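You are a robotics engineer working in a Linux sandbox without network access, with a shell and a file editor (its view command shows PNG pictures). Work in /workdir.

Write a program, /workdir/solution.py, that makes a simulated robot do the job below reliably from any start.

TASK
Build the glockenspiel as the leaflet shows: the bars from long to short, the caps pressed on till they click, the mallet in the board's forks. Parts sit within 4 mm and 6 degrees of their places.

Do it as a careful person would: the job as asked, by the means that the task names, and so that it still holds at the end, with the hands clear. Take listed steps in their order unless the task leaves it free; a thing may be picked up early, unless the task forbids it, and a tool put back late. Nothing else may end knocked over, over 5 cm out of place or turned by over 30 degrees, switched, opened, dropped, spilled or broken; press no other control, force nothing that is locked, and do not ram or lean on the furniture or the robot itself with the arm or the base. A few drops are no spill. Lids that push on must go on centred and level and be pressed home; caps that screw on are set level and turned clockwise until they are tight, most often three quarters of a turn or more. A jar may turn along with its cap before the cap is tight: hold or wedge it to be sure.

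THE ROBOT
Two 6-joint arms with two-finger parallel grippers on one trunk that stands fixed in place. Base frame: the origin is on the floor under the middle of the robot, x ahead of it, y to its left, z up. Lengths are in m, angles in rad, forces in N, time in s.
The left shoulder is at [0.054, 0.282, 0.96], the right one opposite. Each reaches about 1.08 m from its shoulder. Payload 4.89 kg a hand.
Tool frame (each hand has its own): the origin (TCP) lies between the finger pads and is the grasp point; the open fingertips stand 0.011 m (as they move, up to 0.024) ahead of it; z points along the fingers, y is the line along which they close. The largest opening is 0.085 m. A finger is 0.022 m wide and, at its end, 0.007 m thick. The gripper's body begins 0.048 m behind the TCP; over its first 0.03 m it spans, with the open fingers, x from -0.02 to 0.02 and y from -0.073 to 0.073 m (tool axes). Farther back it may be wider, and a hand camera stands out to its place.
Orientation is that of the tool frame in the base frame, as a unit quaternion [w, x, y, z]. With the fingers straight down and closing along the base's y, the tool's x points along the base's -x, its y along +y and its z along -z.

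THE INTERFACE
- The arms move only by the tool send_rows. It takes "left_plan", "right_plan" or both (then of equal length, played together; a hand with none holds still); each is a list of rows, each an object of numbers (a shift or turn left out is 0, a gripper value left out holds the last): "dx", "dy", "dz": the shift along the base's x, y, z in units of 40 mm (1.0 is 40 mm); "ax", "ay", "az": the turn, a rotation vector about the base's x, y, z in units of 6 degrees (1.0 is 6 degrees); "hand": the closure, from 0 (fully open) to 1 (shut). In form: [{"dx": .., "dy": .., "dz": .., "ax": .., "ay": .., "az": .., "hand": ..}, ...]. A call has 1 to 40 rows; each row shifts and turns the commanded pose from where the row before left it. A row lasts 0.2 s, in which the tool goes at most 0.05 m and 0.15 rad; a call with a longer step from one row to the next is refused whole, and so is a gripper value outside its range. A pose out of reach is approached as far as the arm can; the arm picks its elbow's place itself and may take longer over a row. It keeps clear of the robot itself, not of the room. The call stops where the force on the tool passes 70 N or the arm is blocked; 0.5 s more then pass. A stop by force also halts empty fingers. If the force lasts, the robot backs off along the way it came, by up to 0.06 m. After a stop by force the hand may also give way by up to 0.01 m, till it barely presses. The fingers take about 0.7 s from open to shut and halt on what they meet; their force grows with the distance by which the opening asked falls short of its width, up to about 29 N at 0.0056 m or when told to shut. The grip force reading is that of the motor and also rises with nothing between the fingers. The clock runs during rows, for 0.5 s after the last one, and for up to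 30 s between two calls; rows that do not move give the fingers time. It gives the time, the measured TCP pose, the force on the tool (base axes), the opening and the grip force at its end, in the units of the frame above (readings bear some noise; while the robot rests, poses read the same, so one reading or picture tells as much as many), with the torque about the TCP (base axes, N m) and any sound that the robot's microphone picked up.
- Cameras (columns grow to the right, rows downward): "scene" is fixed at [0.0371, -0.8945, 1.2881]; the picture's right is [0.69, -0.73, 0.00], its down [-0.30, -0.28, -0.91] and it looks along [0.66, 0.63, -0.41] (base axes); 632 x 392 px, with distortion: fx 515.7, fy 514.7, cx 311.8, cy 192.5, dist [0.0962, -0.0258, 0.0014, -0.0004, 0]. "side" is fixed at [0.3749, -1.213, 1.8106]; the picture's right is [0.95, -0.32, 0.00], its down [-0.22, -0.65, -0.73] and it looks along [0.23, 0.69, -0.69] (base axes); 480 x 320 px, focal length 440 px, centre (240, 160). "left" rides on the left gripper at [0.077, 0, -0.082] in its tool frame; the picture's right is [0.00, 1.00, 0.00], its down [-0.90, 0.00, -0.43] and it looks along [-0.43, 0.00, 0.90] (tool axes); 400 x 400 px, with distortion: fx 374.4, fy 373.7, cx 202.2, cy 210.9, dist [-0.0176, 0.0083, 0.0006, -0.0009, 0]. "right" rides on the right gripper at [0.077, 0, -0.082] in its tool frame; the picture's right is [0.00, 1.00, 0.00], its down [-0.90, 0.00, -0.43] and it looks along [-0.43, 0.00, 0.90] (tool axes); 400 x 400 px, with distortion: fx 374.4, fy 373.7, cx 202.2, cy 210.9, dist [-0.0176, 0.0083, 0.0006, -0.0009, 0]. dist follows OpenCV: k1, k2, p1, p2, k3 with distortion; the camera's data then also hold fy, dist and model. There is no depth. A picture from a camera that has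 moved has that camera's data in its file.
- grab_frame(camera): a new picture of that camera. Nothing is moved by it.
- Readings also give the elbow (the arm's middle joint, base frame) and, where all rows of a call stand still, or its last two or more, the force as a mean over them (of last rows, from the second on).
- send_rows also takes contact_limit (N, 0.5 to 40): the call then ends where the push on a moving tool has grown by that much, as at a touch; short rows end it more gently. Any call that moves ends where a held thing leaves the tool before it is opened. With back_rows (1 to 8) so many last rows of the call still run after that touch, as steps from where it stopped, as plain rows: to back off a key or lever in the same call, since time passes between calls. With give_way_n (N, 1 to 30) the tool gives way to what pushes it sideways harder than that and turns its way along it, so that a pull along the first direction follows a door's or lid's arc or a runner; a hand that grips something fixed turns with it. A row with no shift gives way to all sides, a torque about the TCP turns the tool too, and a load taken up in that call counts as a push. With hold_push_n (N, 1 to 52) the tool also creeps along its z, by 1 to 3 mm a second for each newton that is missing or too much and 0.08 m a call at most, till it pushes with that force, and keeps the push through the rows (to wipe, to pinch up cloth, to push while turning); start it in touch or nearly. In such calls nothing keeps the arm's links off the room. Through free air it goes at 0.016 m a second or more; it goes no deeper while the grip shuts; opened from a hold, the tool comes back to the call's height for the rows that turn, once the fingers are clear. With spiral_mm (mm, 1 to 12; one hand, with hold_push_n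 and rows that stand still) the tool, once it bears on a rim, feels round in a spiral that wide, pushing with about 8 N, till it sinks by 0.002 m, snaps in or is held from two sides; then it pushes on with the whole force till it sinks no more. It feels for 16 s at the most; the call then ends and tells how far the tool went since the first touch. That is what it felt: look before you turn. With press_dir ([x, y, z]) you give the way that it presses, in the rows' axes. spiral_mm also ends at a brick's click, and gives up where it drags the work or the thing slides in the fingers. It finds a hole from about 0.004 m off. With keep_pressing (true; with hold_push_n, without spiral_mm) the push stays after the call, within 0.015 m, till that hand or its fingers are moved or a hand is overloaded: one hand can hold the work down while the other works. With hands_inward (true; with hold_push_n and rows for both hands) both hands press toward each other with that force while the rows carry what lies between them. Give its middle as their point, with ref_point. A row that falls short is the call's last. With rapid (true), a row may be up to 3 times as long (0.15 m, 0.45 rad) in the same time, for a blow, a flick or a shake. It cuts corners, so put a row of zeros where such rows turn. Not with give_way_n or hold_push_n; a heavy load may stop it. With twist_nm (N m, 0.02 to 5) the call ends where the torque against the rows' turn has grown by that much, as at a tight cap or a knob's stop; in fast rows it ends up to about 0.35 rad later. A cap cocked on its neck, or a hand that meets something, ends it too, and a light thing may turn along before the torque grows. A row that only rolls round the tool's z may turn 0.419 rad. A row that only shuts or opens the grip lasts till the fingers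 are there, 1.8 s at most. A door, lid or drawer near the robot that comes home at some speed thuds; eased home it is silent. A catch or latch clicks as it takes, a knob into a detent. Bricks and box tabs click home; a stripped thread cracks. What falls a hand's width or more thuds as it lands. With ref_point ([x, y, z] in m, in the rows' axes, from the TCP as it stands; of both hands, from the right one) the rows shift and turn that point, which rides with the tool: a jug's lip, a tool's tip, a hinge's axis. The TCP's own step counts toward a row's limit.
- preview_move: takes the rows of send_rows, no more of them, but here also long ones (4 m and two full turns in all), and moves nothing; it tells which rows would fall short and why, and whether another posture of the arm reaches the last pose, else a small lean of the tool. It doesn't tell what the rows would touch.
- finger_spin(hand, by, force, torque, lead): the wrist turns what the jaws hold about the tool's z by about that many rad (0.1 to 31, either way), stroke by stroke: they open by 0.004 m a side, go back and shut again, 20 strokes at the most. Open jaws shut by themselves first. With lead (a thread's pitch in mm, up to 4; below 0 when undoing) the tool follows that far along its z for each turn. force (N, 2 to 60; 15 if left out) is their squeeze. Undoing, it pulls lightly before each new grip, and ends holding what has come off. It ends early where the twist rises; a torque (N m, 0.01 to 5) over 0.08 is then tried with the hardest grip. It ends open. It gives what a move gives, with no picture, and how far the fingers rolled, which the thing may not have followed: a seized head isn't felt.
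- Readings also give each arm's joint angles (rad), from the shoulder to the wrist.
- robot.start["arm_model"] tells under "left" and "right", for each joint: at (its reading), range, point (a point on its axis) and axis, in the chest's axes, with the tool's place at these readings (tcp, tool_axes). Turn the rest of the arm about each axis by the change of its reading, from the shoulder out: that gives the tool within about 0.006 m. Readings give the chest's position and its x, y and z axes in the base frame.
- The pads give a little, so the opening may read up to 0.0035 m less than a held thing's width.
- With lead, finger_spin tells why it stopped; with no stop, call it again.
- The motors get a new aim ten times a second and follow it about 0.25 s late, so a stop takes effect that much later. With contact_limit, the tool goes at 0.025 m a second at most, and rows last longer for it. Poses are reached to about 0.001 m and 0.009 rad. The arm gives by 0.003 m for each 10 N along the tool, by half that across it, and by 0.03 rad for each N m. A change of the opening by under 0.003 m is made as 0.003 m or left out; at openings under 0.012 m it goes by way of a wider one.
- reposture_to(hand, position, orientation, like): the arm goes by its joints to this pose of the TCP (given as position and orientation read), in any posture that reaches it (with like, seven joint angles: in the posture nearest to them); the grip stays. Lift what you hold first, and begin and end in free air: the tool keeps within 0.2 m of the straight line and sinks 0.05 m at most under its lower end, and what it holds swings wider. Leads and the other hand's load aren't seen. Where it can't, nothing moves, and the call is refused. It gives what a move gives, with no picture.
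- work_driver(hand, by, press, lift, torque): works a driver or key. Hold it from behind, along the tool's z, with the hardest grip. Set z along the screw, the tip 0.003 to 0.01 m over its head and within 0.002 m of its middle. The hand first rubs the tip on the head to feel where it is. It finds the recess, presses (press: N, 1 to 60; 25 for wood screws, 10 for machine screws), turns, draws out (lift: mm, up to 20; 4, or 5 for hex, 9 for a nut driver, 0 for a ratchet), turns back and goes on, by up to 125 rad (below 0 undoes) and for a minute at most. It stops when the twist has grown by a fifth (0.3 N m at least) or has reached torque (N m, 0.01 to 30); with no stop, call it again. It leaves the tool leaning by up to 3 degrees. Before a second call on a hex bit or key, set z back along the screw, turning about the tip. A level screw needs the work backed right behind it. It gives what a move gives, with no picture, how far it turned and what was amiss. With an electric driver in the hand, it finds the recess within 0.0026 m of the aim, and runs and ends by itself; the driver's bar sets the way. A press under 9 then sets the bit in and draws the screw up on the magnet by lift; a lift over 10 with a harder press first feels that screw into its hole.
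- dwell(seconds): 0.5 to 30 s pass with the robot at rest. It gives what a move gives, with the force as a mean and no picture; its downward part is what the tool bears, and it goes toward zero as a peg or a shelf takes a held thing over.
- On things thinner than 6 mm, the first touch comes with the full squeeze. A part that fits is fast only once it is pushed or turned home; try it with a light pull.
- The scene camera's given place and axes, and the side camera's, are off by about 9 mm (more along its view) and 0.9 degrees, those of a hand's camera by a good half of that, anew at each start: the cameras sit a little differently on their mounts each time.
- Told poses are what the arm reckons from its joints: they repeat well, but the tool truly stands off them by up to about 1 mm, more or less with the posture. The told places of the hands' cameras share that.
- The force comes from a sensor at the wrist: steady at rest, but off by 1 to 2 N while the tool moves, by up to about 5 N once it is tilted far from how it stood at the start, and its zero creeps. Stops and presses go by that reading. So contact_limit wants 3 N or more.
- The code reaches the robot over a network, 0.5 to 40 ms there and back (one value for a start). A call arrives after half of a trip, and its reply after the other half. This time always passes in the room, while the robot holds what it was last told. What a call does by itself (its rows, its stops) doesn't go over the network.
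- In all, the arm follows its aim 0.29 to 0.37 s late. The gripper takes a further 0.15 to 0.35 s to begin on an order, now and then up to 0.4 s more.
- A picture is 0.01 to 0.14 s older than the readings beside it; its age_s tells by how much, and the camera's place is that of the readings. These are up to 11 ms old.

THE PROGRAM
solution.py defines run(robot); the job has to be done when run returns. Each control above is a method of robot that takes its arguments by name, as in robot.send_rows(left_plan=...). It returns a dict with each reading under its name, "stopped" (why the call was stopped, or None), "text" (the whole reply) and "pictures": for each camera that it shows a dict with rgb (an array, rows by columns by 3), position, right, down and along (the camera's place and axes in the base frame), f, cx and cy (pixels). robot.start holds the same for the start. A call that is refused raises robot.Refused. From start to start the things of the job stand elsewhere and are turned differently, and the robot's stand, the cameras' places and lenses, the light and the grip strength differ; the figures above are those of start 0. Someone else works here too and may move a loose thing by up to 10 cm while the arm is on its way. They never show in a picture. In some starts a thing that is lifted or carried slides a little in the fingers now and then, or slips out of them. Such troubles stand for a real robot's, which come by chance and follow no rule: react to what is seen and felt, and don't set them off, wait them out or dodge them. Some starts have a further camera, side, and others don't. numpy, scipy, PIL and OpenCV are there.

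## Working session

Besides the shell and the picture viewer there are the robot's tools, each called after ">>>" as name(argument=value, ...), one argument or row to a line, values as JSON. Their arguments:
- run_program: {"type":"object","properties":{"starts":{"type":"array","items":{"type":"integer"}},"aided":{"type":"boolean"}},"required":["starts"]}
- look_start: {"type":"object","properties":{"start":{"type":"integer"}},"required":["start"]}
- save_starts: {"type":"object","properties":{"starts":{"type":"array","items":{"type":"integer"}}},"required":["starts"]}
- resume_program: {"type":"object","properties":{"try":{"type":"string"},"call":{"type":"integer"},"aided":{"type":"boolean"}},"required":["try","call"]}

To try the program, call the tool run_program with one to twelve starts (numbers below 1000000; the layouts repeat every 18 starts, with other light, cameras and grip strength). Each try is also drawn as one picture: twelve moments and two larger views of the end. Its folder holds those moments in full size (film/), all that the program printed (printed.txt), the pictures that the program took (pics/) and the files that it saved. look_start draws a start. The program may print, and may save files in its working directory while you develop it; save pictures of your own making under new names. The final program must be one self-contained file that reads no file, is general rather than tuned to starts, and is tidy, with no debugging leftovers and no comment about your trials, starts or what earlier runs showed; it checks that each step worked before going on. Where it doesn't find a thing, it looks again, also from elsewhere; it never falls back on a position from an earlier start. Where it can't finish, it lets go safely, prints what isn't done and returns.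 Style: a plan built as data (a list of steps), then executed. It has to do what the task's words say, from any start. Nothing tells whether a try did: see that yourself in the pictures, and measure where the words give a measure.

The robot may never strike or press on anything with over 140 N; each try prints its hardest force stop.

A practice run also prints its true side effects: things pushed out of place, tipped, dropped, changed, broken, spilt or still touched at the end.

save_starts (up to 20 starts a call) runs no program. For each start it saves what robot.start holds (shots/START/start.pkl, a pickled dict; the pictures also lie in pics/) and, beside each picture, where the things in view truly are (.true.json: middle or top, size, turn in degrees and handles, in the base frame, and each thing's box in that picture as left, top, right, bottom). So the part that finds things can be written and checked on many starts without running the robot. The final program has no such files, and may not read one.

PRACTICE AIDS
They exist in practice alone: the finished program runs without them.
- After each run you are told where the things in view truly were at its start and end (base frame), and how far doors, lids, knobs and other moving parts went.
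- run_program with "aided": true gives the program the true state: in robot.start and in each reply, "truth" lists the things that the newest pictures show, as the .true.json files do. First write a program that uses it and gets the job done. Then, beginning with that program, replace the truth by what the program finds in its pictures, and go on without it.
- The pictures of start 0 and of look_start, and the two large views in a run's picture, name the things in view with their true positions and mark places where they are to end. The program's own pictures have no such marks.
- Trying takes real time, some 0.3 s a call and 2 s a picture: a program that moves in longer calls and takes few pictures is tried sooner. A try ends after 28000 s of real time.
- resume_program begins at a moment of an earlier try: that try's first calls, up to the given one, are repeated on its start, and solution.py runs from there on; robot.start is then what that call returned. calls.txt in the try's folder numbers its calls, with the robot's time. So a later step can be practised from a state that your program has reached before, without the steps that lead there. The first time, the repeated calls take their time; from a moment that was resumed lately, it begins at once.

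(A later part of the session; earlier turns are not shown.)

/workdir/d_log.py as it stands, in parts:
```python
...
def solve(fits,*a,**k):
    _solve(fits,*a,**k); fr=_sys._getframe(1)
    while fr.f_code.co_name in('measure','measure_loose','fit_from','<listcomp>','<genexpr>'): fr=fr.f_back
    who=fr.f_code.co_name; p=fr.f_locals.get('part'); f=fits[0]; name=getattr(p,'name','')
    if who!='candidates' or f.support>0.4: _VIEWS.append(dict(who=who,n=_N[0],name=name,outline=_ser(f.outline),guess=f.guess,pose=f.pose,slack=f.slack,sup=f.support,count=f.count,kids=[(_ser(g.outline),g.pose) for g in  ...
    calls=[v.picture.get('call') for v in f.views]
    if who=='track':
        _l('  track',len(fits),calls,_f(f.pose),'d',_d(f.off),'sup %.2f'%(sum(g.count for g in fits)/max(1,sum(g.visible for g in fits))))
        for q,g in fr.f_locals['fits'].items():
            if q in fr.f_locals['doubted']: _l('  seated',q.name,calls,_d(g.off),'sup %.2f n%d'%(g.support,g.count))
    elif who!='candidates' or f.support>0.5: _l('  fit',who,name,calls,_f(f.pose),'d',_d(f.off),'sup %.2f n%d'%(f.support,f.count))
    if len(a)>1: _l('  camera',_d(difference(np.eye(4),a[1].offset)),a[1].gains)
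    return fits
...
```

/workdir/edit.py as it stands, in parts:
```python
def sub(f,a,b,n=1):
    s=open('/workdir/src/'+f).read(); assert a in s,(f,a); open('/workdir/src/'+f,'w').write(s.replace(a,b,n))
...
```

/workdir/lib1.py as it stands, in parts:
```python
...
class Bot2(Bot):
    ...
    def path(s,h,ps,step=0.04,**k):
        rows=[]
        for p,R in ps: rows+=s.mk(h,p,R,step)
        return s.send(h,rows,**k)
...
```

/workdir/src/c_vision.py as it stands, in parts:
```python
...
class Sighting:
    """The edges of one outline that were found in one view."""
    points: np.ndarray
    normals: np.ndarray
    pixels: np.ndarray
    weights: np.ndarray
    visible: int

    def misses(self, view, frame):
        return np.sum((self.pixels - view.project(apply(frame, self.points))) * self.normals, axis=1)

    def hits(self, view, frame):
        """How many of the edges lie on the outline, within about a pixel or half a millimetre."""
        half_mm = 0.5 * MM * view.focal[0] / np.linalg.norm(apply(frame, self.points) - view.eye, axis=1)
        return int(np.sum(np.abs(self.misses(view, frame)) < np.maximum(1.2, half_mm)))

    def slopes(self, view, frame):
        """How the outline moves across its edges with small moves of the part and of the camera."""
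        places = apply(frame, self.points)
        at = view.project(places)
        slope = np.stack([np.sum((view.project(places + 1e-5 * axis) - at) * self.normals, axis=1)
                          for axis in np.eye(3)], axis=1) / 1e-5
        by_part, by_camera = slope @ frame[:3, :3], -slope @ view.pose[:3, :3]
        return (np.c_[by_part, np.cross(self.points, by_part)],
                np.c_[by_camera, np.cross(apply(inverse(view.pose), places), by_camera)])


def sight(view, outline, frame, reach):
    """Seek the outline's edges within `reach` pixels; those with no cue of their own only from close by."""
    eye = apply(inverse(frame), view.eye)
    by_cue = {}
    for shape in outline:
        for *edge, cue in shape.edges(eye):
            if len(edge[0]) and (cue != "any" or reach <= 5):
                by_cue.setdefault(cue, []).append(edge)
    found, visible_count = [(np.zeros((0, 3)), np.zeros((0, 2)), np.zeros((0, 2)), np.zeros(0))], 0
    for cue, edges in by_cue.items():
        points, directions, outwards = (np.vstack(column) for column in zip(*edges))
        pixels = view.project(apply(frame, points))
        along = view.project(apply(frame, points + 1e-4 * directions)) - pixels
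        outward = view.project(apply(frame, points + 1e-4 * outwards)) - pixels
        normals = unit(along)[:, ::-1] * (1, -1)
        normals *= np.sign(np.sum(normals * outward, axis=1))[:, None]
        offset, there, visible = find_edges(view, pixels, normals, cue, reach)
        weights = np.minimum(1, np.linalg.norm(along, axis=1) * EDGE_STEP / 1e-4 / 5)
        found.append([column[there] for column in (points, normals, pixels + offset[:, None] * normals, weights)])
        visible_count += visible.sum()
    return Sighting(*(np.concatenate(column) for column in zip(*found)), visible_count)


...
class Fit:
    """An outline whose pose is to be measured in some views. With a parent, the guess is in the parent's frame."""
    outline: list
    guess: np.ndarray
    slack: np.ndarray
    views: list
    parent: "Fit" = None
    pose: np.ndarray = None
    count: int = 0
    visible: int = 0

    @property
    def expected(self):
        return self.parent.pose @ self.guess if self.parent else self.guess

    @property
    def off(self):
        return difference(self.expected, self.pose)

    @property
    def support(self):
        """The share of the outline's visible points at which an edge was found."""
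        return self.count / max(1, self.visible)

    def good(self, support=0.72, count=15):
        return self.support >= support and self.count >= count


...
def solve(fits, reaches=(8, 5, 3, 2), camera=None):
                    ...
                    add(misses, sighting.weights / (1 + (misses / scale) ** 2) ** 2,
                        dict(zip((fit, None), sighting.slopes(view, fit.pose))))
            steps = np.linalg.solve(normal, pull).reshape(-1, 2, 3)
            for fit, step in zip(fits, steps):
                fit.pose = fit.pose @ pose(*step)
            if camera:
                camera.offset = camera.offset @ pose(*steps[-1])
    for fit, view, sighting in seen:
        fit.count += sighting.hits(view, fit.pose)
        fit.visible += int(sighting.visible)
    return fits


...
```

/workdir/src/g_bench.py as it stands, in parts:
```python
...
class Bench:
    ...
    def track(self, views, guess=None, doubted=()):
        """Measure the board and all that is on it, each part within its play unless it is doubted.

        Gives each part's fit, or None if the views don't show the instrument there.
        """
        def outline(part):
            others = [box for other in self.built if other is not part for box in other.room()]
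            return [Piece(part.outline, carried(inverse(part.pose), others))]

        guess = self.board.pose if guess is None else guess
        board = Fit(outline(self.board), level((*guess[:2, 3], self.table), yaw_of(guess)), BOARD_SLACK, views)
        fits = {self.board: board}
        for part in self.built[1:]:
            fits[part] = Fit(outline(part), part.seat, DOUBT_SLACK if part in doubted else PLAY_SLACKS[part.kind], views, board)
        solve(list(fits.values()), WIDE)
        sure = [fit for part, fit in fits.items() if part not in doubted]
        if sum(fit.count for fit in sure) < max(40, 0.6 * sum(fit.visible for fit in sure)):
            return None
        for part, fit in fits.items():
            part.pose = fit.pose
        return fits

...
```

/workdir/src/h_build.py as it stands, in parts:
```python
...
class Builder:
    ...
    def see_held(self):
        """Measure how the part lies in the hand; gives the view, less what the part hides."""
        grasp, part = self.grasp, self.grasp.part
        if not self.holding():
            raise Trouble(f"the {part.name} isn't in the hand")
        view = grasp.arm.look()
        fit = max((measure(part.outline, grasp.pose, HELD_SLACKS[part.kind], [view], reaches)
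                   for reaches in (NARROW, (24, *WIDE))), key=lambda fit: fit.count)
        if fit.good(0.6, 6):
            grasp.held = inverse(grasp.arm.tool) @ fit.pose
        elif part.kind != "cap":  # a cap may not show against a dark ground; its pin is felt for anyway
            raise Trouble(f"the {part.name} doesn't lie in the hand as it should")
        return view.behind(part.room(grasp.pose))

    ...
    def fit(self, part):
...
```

```bash
cd /workdir && cat ov.py | head -40; cat dev.py; python3 ov.py 016_start3 2 2 64:see_held:0 102:see_held:1 60:confirm:1 178:see_held:1
```

```text
# overlay: python3 ov.py RUN scale cols n:who[:k[:view[:x0,y0,x1,y1]]] ...
from dev import *
R=Run(sys.argv[1]); sc=float(sys.argv[2]); ims=[]
for a in sys.argv[4:]:
    p=a.split(':'); n=int(p[0]); crop=[int(c) for c in p[4].split(',')] if len(p)>4 else None
    if len(p)==1 or not p[1]:
        ims.append(draw(View(R.pic(n),Camera()),[],sc,crop=crop)); continue
    f=R.fit(n,p[1],int(p[2]) if len(p)>2 and p[2] else -1)
    ims.append(draw(f.views[int(p[3]) if len(p)>3 and p[3] else -1],[(f.outline,f.pose)]+f.kids,sc,mask=True,crop=crop))
save(ims,int(sys.argv[3]))
import glob,pickle,json,os,sys
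import numpy as np,cv2
exec(compile(''.join(open(f).read() for f in sorted(glob.glob('/workdir/src/*.py'))),'joined','exec'))
MOUNT=np.eye(4); MOUNT[:3,:3]=Rotation.from_matrix(np.array([[0,1,0],[-0.903,0,-0.43],[-0.43,0,0.903]]).T).as_matrix(); MOUNT[:3,3]=[0.077,0,-0.082]
def mkview(d,cam,w=0.085): return View(d,cam).behind([(told_pose(d)@inverse(MOUNT),b) for b in finger_boxes(w)])
def draw(view,items,sc=3,mask=False,reach=2,crop=None):
    im=cv2.resize(np.ascontiguousarray(view.picture['rgb']),None,fx=sc,fy=sc,interpolation=cv2.INTER_CUBIC)
    f=lambda p:tuple(int(round(x)) for x in np.clip((p+0.5)*sc-0.5,-5000,5000))
    fr=view.free
    if mask:
        cs,_=cv2.findContours(cv2.resize((fr<0.5).astype(np.uint8),None,fx=sc,fy=sc,interpolation=cv2.INTER_NEAREST),cv2.RETR_LIST,cv2.CHAIN_APPROX_SIMPLE); cv2.drawContours(im,cs,-1,(0,255,255),1)
    for ol,fp in items:
        eye=apply(inverse(fp),view.eye)
        for s in ol:
            for P,T,N,c in s.edges(eye):
                for a,b in zip(view.project(apply(fp,P-T*0.0005)),view.project(apply(fp,P+T*0.0005))): cv2.line(im,f(a),f(b),(0,255,0),1)
        if reach:
            for p in sight(view,ol,fp,reach).pixels: cv2.circle(im,f(p),1,(255,0,255),-1)
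    if crop is not None:
        x0,y0,x1,y1=[int(c*sc) for c in crop]; im=im[y0:y1,x0:x1]
    return im
def save(ims,cols,out='/workdir/v/a.png'):
    h=max(i.shape[0] for i in ims);w=max(i.shape[1] for i in ims)
    W=np.zeros((h*((len(ims)+cols-1)//cols),w*cols,3),np.uint8)
    for k,i in enumerate(ims): W[(k//cols)*h:(k//cols)*h+i.shape[0],(k%cols)*w:(k%cols)*w+i.shape[1]]=i
    cv2.imwrite(out,W[...,::-1])
def fmt(T): return '(%.1f %.1f %.1f | yaw %.2f tilt %.2f)'%(*(T[:3,3]*1000),np.degrees(yaw_of(T)),np.degrees(tilt_of(T)))
def fd(d): return '(%.2f %.2f %.2f | %.2f %.2f %.2f)'%(*(d[:3]*1000),*np.degrees(d[3:]))

def deser(o): return [globals()[n](**{k:(deser(v) if k=='outline' else v) for k,v in d.items()}) for n,d in o]
class Run:
    def __init__(s,name):
        s.dir=sorted(glob.glob('/workdir/runs/%s*'%name))[0]; s.start,s.rec=pickle.load(open(s.dir+'/rec.pkl','rb'))
        s.fits=pickle.load(open(s.dir+'/fits.pkl','rb')) if os.path.exists(s.dir+'/fits.pkl') else []
        ps=sorted([f for f in glob.glob(s.dir+'/pics/*.png') if not os.path.basename(f).startswith('000_')],key=lambda f:int(os.path.basename(f).split('_')[0]))
        gs=[i+1 for i,c in enumerate(s.rec) if c[2]['pictures']]; s.png=dict(zip(gs,ps[-len(gs):]))
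    def reply(s,n):
        r=dict(s.rec[n-1][2]); r['pictures']={c:dict(p,rgb=cv2.imread(s.png[n])[...,::-1].copy()) for c,p in r['pictures'].items()}; return r
    def pic(s,n): return list(s.reply(n)['pictures'].values())[0]
    def fit(s,n,who=None,k=-1):
        d=[f for f in s.fits if f['n']==n and (who is None or f['who']==who)][k]; return s.mk(d)
    def mk(s,d,ol=True):
        vs=[]
        for c,off,g,fr in d['views']:
            v=View(s.pic(c),Camera(off,g)); v.free=np.unpackbits(fr)[:v.free.size].reshape(v.free.shape).astype(np.float32); vs.append(v)
        f=Fit(deser(d['outline']) if ol else None,d['guess'],d['slack'],vs,None,d['pose'],d['count'],round(d['count']/max(d['sup'],1e-3)))
        f.kids=[(deser(o),p) for o,p in d.get('kids',[])]; return f
class Fake:
    Refused=KeyError
    def __init__(s,run): s.run=run; s.n=0; s.start=run.start
    def __getattr__(s,name):
        def call(**k):
            s.n+=1
            if s.n>len(s.run.rec) or s.run.rec[s.n-1][0]!=name: raise StopIteration('replay diverged at %d'%s.n)
            return s.run.reply(s.n)
        return call
```

View /workdir/v/a.png

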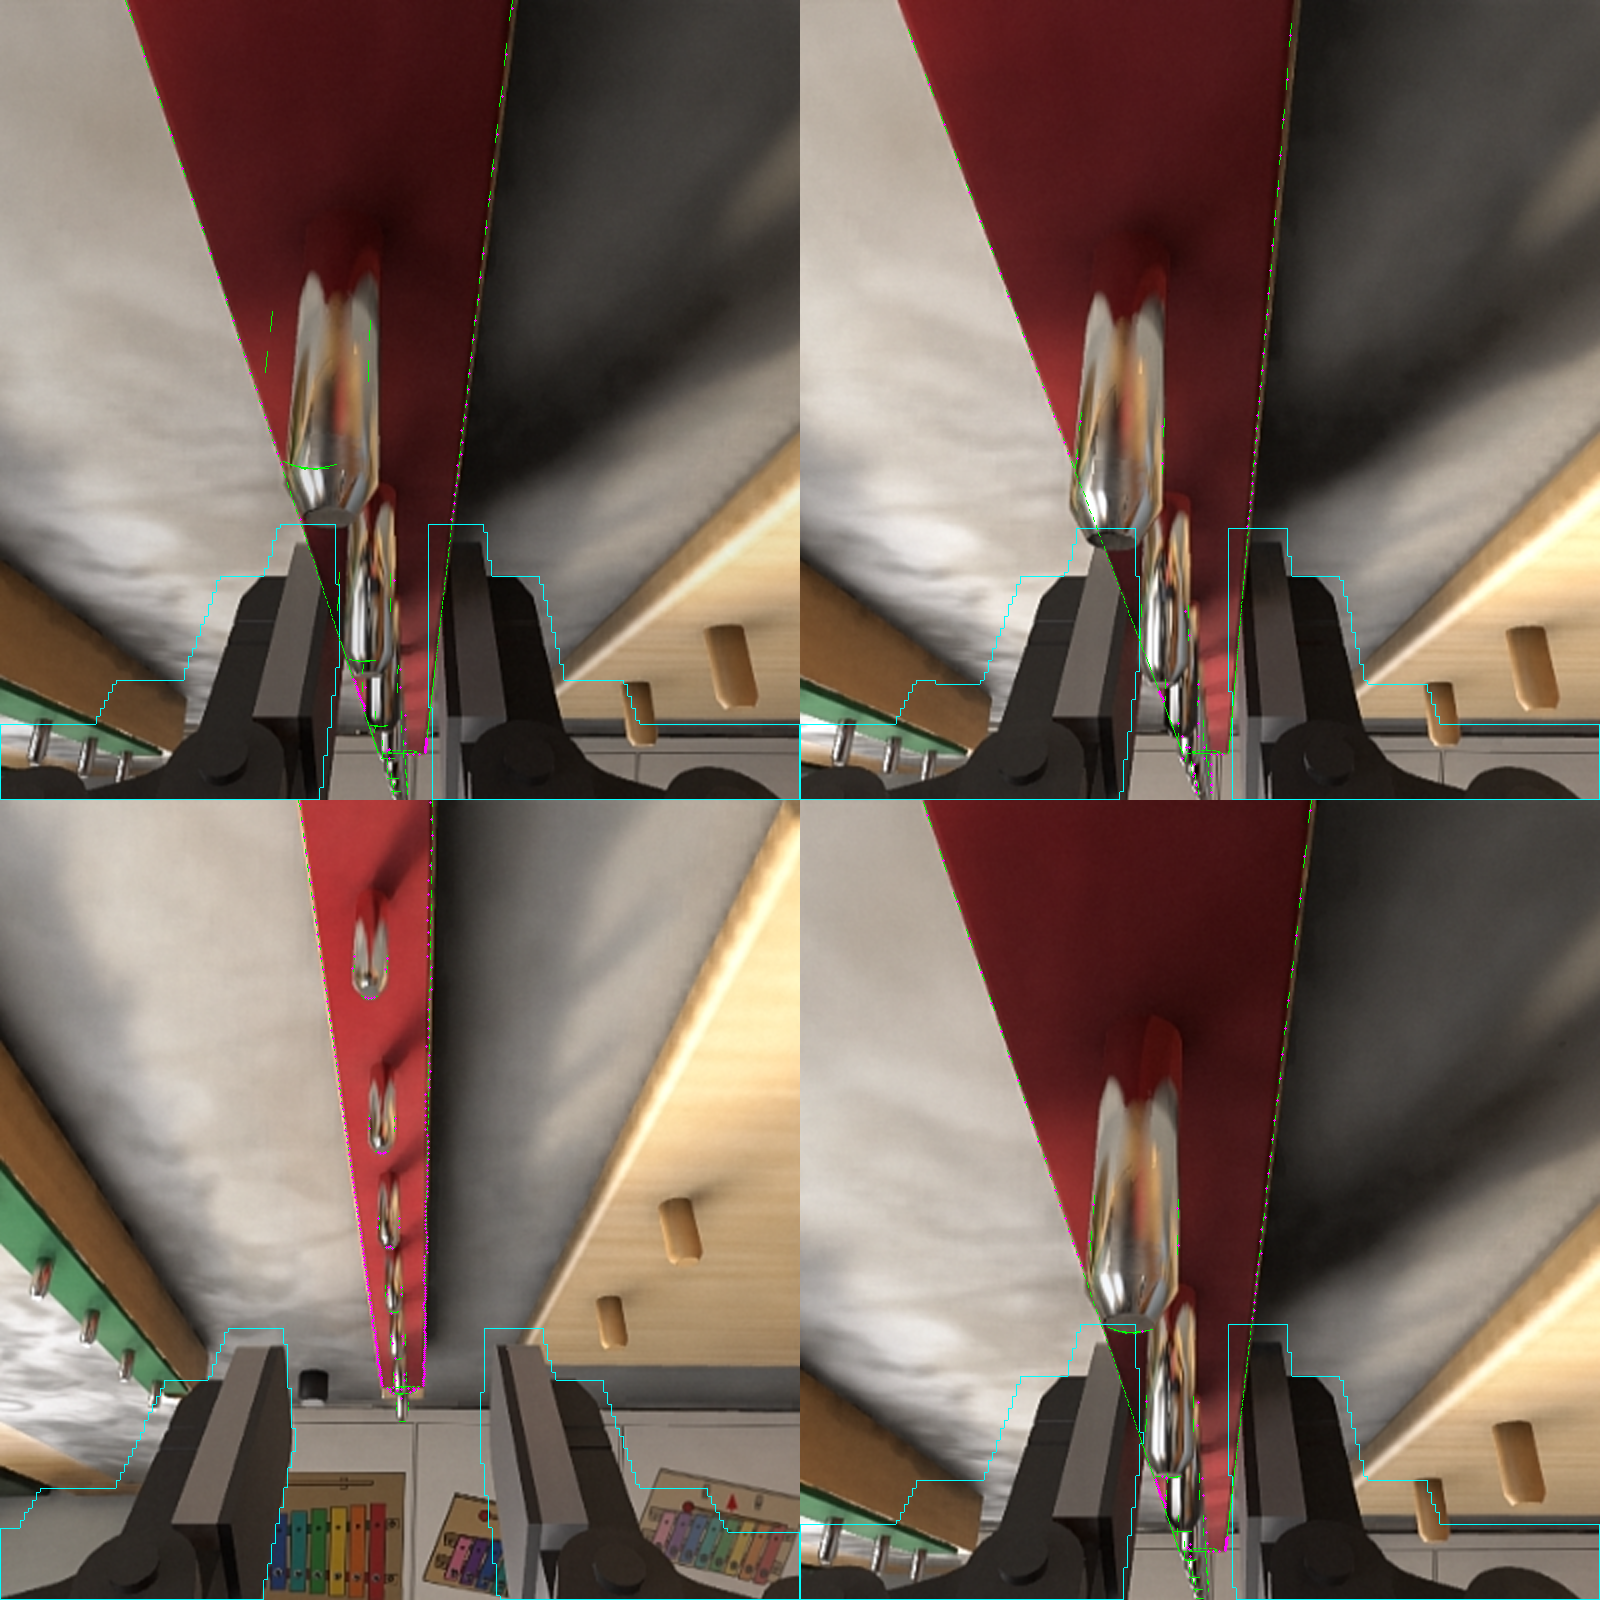

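```bash
cd /workdir && sed -n '/STEP fit the mallet/,/STEP check/p' runs/016_start1/log.txt | grep -v -E "candidates|travel|park" | cut -c1-190 | head -50; sed -n '/STEP fit the mallet/,/STEP check/p' runs/016_start2/log.txt | grep -E "see_held|confirm|plan|seated" | cut -c1-190 | head -30
```

```text
STEP fit the mallet after #439
plan mallet (622.0 0.7 739.7|y-85.5 t0.0) left lean 5 cant -0 x 19 open 23 turns 0 0 0.3s
  fit confirm mallet [443] (622.6 -2.5 734.5|y-85.3 t2.0) d (3.30 0.38 -5.22|-0.02 -1.95 0.24) sup 0.81 n117
   #444 pick l n1  t647 [623.8 -19.7 784.5] F [-0.5, 0.2, -0.2] w22.9   
   #445 pick l n1 {'contact_limit': 5.0} t648 [624.1 -20.5 754. ] F [0.1, -0.1, -0.4] w22.9   
   #446 pick l n1  t650 [624.1 -20.5 754.1] F [-0.1, 0.3, -0.3] w6.7   
  fit see_held mallet [447] (621.8 -2.5 732.8|y-85.0 t6.3) d (-0.19 -0.83 -1.68|-0.00 -4.33 0.34) sup 0.91 n70
  fit see_held mallet [447] (621.8 -2.5 732.8|y-85.0 t6.3) d (-0.19 -0.83 -1.68|-0.00 -4.33 0.34) sup 0.91 n70
  fit see_held mallet [450] (706.9 10.0 800.0|y-85.3 t6.7) d (-0.04 0.26 5.65|-0.00 6.72 -0.03) sup 0.94 n77
  fit see_held mallet [450] (706.9 10.0 800.0|y-85.3 t6.7) d (-0.04 0.26 5.65|-0.00 6.72 -0.03) sup 0.94 n77
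  track 19 [450] (801.8 19.0 719.1|y-85.2 t0.0) d (-1.55 0.61 0.50|-0.00 -0.03 0.16) sup 0.82
   #451 settle l n3  t654 [710.   -8.2 782.9] F [0.0, 0.1, -0.7] w6.7   
   #452 settle l n4  t656 [709.   -7.5 782.2] F [-0.3, 0.1, -0.5] w6.7   
  fit see_held mallet [453] (706.9 11.1 767.7|y-85.4 t0.2) d (-0.03 -0.24 1.36|-0.00 0.26 0.10) sup 0.89 n70
  fit see_held mallet [453] (706.9 11.1 767.7|y-85.4 t0.2) d (-0.03 -0.24 1.36|-0.00 0.26 0.10) sup 0.89 n70
  track 19 [450, 453] (801.8 19.0 719.4|y-85.2 t0.1) d (-0.02 0.01 0.86|-0.07 -0.03 0.07) sup 0.78
   #454 lower l n1 {'contact_limit': 5.0} t658 [708.9  -7.5 760.5] F [-0.3, -0.3, -0.3] w6.7   
  fit see_held mallet [455] (707.0 11.1 744.4|y-85.2 t0.2) d (0.01 0.19 -1.64|0.00 0.03 0.14) sup 0.85 n70
  fit see_held mallet [455] (707.0 11.1 744.4|y-85.2 t0.2) d (0.01 0.19 -1.64|0.00 0.03 0.14) sup 0.85 n70
   #456 release l n1  t660 [708.9  -7.4 760.5] F [0.0, 0.1, -0.2] w14.8   
   #457 release l n4  t661 [708.6  -7.1 810. ] F [-0.1, -0.2, -0.6] w14.8   
  track 20 [458] (801.8 19.0 718.8|y-85.1 t0.1) d (-0.01 -0.05 0.27|-0.01 -0.06 0.07) sup 0.72
  seated mallet [458] (-0.00 -0.06 -1.91|-0.00 -0.19 -0.25) sup 0.59 n85
TROUBLE #458 the mallet doesn't sit right
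  track 19 [475, 473, 462, 460] (802.1 18.2 718.7|y-85.3 t0.0) d (0.81 0.22 0.48|-0.03 -0.01 -0.22) sup 0.91
plan mallet (705.1 12.9 732.8|y-84.4 t2.7) right lean 5 cant -0 x 33 open 23 turns 0 0 0.4s
  fit confirm mallet [485] (707.2 12.7 732.5|y-85.5 t5.8) d (0.33 2.10 -0.32|-0.12 -3.15 -1.04) sup 0.95 n147
   #486 pick r n1  t700 [709.4 -17.9 785.3] F [-0.7, 1.2, -0.2] w23.2   
   #487 pick r n1 {'contact_limit': 5.0} t702 [709.3 -19.1 754.2] F [-0.6, 0.1, 0.6] w23.2   
   #488 pick r n1  t704 [709.3 -19.1 754.1] F [-0.4, 0.4, 0.2] w6.4   
  fit see_held mallet [489] (707.2 12.2 733.6|y-85.3 t6.5) d (0.58 -0.03 1.10|0.00 -0.68 0.19) sup 0.89 n72
  fit see_held mallet [489] (707.3 12.2 733.2|y-85.4 t6.8) d (0.60 0.06 0.68|0.00 -0.96 0.13) sup 0.84 n69
  fit see_held mallet [492] (707.4 9.9 796.7|y-85.1 t0.6) d (0.44 -0.43 2.23|0.00 0.79 0.33) sup 1.00 n74
  fit see_held mallet [492] (707.4 9.9 796.7|y-85.1 t0.6) d (0.45 -0.43 2.23|0.00 0.79 0.33) sup 0.99 n73
  track 19 [492] (802.1 18.6 718.2|y-85.3 t0.0) d (-0.39 0.08 0.04|-0.03 -0.02 -0.00) sup 0.90
   #493 settle r n2  t708 [709.8 -21.5 780.6] F [-0.2, 0.1, 0.6] w6.4   
   #494 settle r n4  t709 [710.7 -22.4 780.9] F [-0.1, 0.2, 0.0] w6.4   
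   #495 settle r n4  t710 [709.7 -21.4 780.4] F [0.4, 0.6, -0.1] w6.4   
   #496 settle r n4  t712 [709.7 -21.8 781.4] F [0.1, 0.3, 0.2] w6.4   
  fit see_held mallet [497] (707.4 11.3 767.0|y-85.4 t0.6) d (-0.27 0.04 0.63|0.00 0.56 0.15) sup 0.97 n73
  fit see_held mallet [497] (707.4 11.3 767.0|y-85.4 t0.6) d (-0.27 0.04 0.63|0.00 0.56 0.15) sup 0.97 n73
  track 19 [492, 497] (802.2 18.2 718.6|y-85.3 t0.1) d (0.35 0.02 0.44|-0.07 -0.04 0.08) sup 0.86
   #498 settle r n1  t714 [709.7 -23.  781. ] F [-0.3, 0.0, -0.5] w6.4   
   #499 settle r n4  t715 [710.4 -22.7 780.8] F [-0.1, -0.4, -0.4] w6.4   
   #500 settle r n4  t716 [710.2 -22.4 781.3] F [-0.2, 0.1, -0.4] w6.4   
   #501 settle r n4  t718 [709.9 -22.3 781. ] F [-0.2, 0.3, 0.1] w6.4   
  fit see_held mallet [502] (707.2 10.6 767.2|y-85.2 t0.4) d (0.01 -0.29 1.03|-0.00 0.52 -0.14) sup 0.97 n69
  fit see_held mallet [502] (707.2 10.6 767.3|y-85.2 t0.4) d (0.02 -0.29 1.04|-0.00 0.50 -0.14) sup 0.97 n69
  track 19 [492, 502] (802.1 18.2 718.6|y-85.3 t0.1) d (0.02 -0.03 0.47|-0.09 -0.07 -0.06) sup 0.85
   #503 lower r n1 {'contact_limit': 5.0} t720 [710.1 -22.2 758.9] F [-0.3, 0.7, 0.0] w6.4   
plan mallet (664.3 -65.6 739.8|y-88.5 t0.0) left lean 5 cant -0 x 19 open 23 turns 0 0 0.3s
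  fit confirm mallet [439] (664.3 -66.9 737.6|y-88.6 t0.6) d (1.27 -0.05 -2.24|0.07 -0.55 -0.10) sup 0.95 n130
  fit confirm mallet [439] (664.2 -65.7 739.6|y-88.6 t0.0) d (-1.25 -0.06 -0.14|0.00 0.01 0.00) sup 0.95 n130
  fit see_held mallet [443] (664.1 -65.6 738.6|y-88.6 t2.5) d (-0.07 -0.04 -1.07|-0.00 -2.47 0.03) sup 0.30 n21
  fit see_held mallet [443] (664.1 -65.6 738.6|y-88.6 t2.5) d (-0.07 -0.04 -1.07|-0.00 -2.47 0.03) sup 0.30 n21
plan mallet (662.8 -65.3 739.8|y-88.6 t0.0) left lean 5 cant -0 x 19 open 23 turns 0 0 0.3s
  fit confirm mallet [476] (662.9 -66.6 737.0|y-88.8 t0.9) d (1.33 -0.01 -2.79|0.01 -0.93 -0.14) sup 0.96 n131
  fit confirm mallet [476] (662.7 -65.5 739.6|y-88.7 t0.0) d (-1.17 -0.11 -0.15|0.00 0.01 0.05) sup 0.95 n130
  fit see_held mallet [480] (662.2 -65.5 738.6|y-88.9 t2.5) d (0.00 -0.51 -1.08|-0.00 2.45 -0.16) sup 0.27 n22
  fit see_held mallet [480] (662.2 -65.5 738.6|y-88.9 t2.5) d (0.00 -0.51 -1.08|-0.00 2.45 -0.16) sup 0.27 n22
plan mallet (661.5 -65.5 739.9|y-88.4 t0.0) left lean 5 cant -0 x 19 open 23 turns 0 0 0.3s
  fit confirm mallet [513] (661.5 -66.8 738.0|y-88.4 t0.2) d (1.39 -0.04 -1.83|0.02 -0.21 -0.04) sup 0.95 n130
  fit confirm mallet [513] (661.3 -65.5 739.6|y-88.4 t0.0) d (-1.33 -0.09 -0.13|0.00 0.01 0.02) sup 0.95 n130
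  fit see_held mallet [517] (660.6 -65.5 739.1|y-88.7 t1.8) d (-0.01 -0.70 -0.57|0.00 1.76 -0.26) sup 0.60 n48
  fit see_held mallet [517] (660.6 -65.5 739.1|y-88.7 t1.8) d (-0.01 -0.70 -0.57|0.00 1.76 -0.26) sup 0.60 n48
  fit see_held mallet [520] (735.2 -85.4 794.1|y-88.4 t2.0) d (-0.00 0.16 -0.30|0.00 -1.99 -0.00) sup 0.94 n74
  fit see_held mallet [520] (735.2 -85.4 794.1|y-88.4 t2.0) d (-0.00 0.16 -0.30|0.00 -1.99 -0.00) sup 0.94 n74
  fit see_held mallet [526] (735.1 -85.0 766.1|y-88.3 t1.6) d (0.00 -0.06 0.30|-0.00 1.12 0.10) sup 0.81 n64
  fit see_held mallet [526] (735.1 -85.0 766.1|y-88.3 t1.6) d (0.00 -0.06 0.30|-0.00 1.12 0.10) sup 0.81 n64
  fit see_held mallet [528] (735.1 -85.1 745.1|y-88.4 t1.3) d (-0.01 -0.04 0.58|-0.00 -0.22 -0.05) sup 0.81 n65
  fit see_held mallet [528] (735.1 -85.1 745.1|y-88.4 t1.3) d (-0.01 -0.04 0.58|-0.00 -0.22 -0.05) sup 0.81 n65
  seated mallet [531] (0.73 0.03 -1.16|-0.01 -0.09 0.01) sup 0.95 n130
```

```bash
cd /workdir && python3 ov.py 016_start1 1.3 3 443:confirm 447:see_held 450:see_held 455:see_held 458:track 485:confirm && cp v/a.png v/b.png && python3 ov.py 016_start2 1.3 3 439:confirm 443:see_held 520:see_held && python3 -c "
import cv2,numpy as np
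a=cv2.imread('v/a.png');b=cv2.imread('v/b.png');cv2.imwrite('v/a.png',np.vstack([b,a]))"
```

```text
(no output)
```

View /workdir/v/a.png

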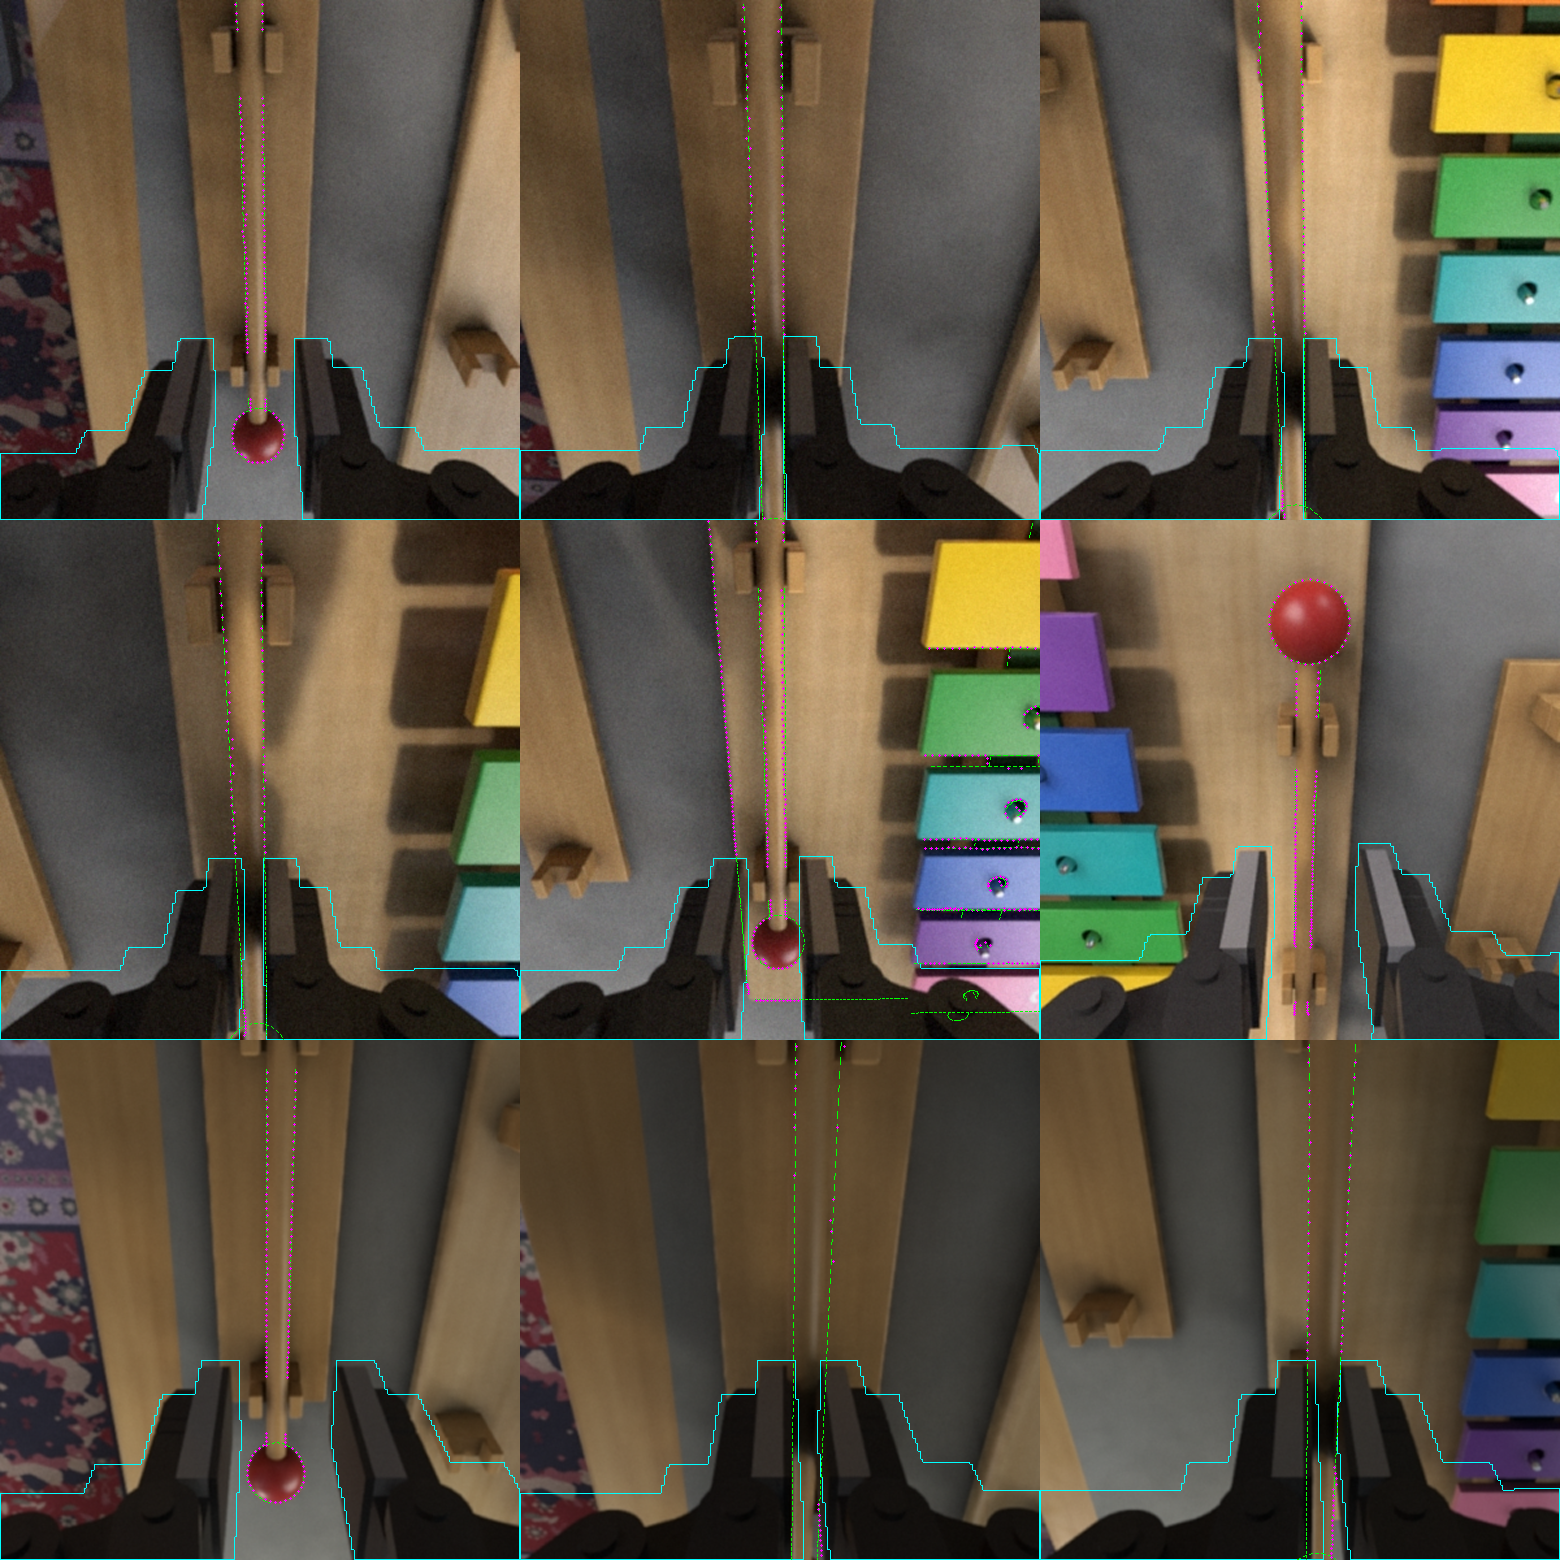

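```bash
cd /workdir && cat edit.py && cat alltruth.py | head -30 && cat > /tmp/e1.py <<'EOF'
import sys; sys.path.insert(0,'/workdir')
from edit import *
# weighted support
sub('c_vision.py','''    weights: np.ndarray
    visible: int
''','''    weights: np.ndarray
    visible: float
''')
sub('c_vision.py','''        """How many of the edges lie on the outline, within about a pixel or half a millimetre."""''','''        """The weights of the edges that lie on the outline, within about a pixel or half a millimetre."""''')
sub('c_vision.py','''        return int(np.sum(np.abs(self.misses(view, frame)) < np.maximum(1.2, half_mm)))''','''        return self.weights[np.abs(self.misses(view, frame)) < np.maximum(1.2, half_mm)]''')
sub('c_vision.py','''    found, visible_count = [''','''    found, visible_weight = [''')
sub('c_vision.py','''        visible_count += visible.sum()
    return Sighting(*(np.concatenate(column) for column in zip(*found)), visible_count)''','''        visible_weight += weights[visible].sum()
    return Sighting(*(np.concatenate(column) for column in zip(*found)), visible_weight)''')
sub('c_vision.py','''    count: int = 0
    visible: int = 0
''','''    count: int = 0
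    found: float = 0.0
    visible: float = 0.0
''')
sub('c_vision.py','''        """The share of the outline's visible points at which an edge was found."""
        return self.count / max(1, self.visible)''','''        """The share of the visible outline along which an edge was found."""
        return self.found / max(1e-9, self.visible)''')
sub('c_vision.py','''        fit.count += sighting.hits(view, fit.pose)
        fit.visible += int(sighting.visible)''','''        hits = sighting.hits(view, fit.pose)
        fit.count, fit.found, fit.visible = fit.count + len(hits), fit.found + hits.sum(), fit.visible + sighting.visible''')
sub('g_bench.py','''        if sum(fit.count for fit in sure) < max(40, 0.6 * sum(fit.visible for fit in sure)):''','''        if sum(fit.found for fit in sure) < max(20, 0.6 * sum(fit.visible for fit in sure)):''')
sub('h_build.py','key=lambda fit: fit.count)','key=lambda fit: fit.found)')
EOF
python3 /tmp/e1.py; sed -i "s/sum(g.count for g in fits)\/max(1,sum(g.visible for g in fits))/sum(g.found for g in fits)\/max(1,sum(g.visible for g in fits))/" d_log.py
sed -i "s/d\['count'\],round(d\['count'\]\/max(d\['sup'\],1e-3)))/d['count'],d['count'],d['count']\/max(d['sup'],1e-3))/" dev.py; grep -n "visible" src/*.py | wc -l
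```

```text
def sub(f,a,b,n=1):
    s=open('/workdir/src/'+f).read(); assert a in s,(f,a); open('/workdir/src/'+f,'w').write(s.replace(a,b,n))
def cut(f,a,b,new):
    s=open('/workdir/src/'+f).read(); i=s.index(a); j=s.index(b,i) if b else len(s); open('/workdir/src/'+f,'w').write(s[:i]+new+s[j:])
import json,sys,glob,pickle
def truth(s):
    out={}
    for f in sorted(glob.glob(f'shots/{s}/pics/*.true.json')):
        for t in json.load(open(f))['things']:
            out[(t['name'],tuple(t['centre']))]=t
    return list(out.values())
if __name__=='__main__':
  for s in sys.argv[1:]:
    d=pickle.load(open(f'shots/{s}/start.pkl','rb'))
    print('==',s,list(d['pictures']),d['left_position'],d['right_position'],d['chest position'])
    T=truth(s)
    for t in T:
        if 'cap' in t['name']: continue
        if ' bar' in t['name']: continue
        print('  ',t['name'],t['centre'],t['size'],t['yaw'],t['tilt'],t['foot_top_z'],{k:v for k,v in t.items() if k not in('name','centre','size','yaw','tilt','foot_top_z','box')} or '')
    print('   bars',[(t['name'][:-4],t['centre'][:2],t['size'][1],int(t['yaw'])) for t in T if ' bar' in t['name']])
    print('   caps',[t['centre'][:2] for t in T if 'cap' in t['name']])
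13
```

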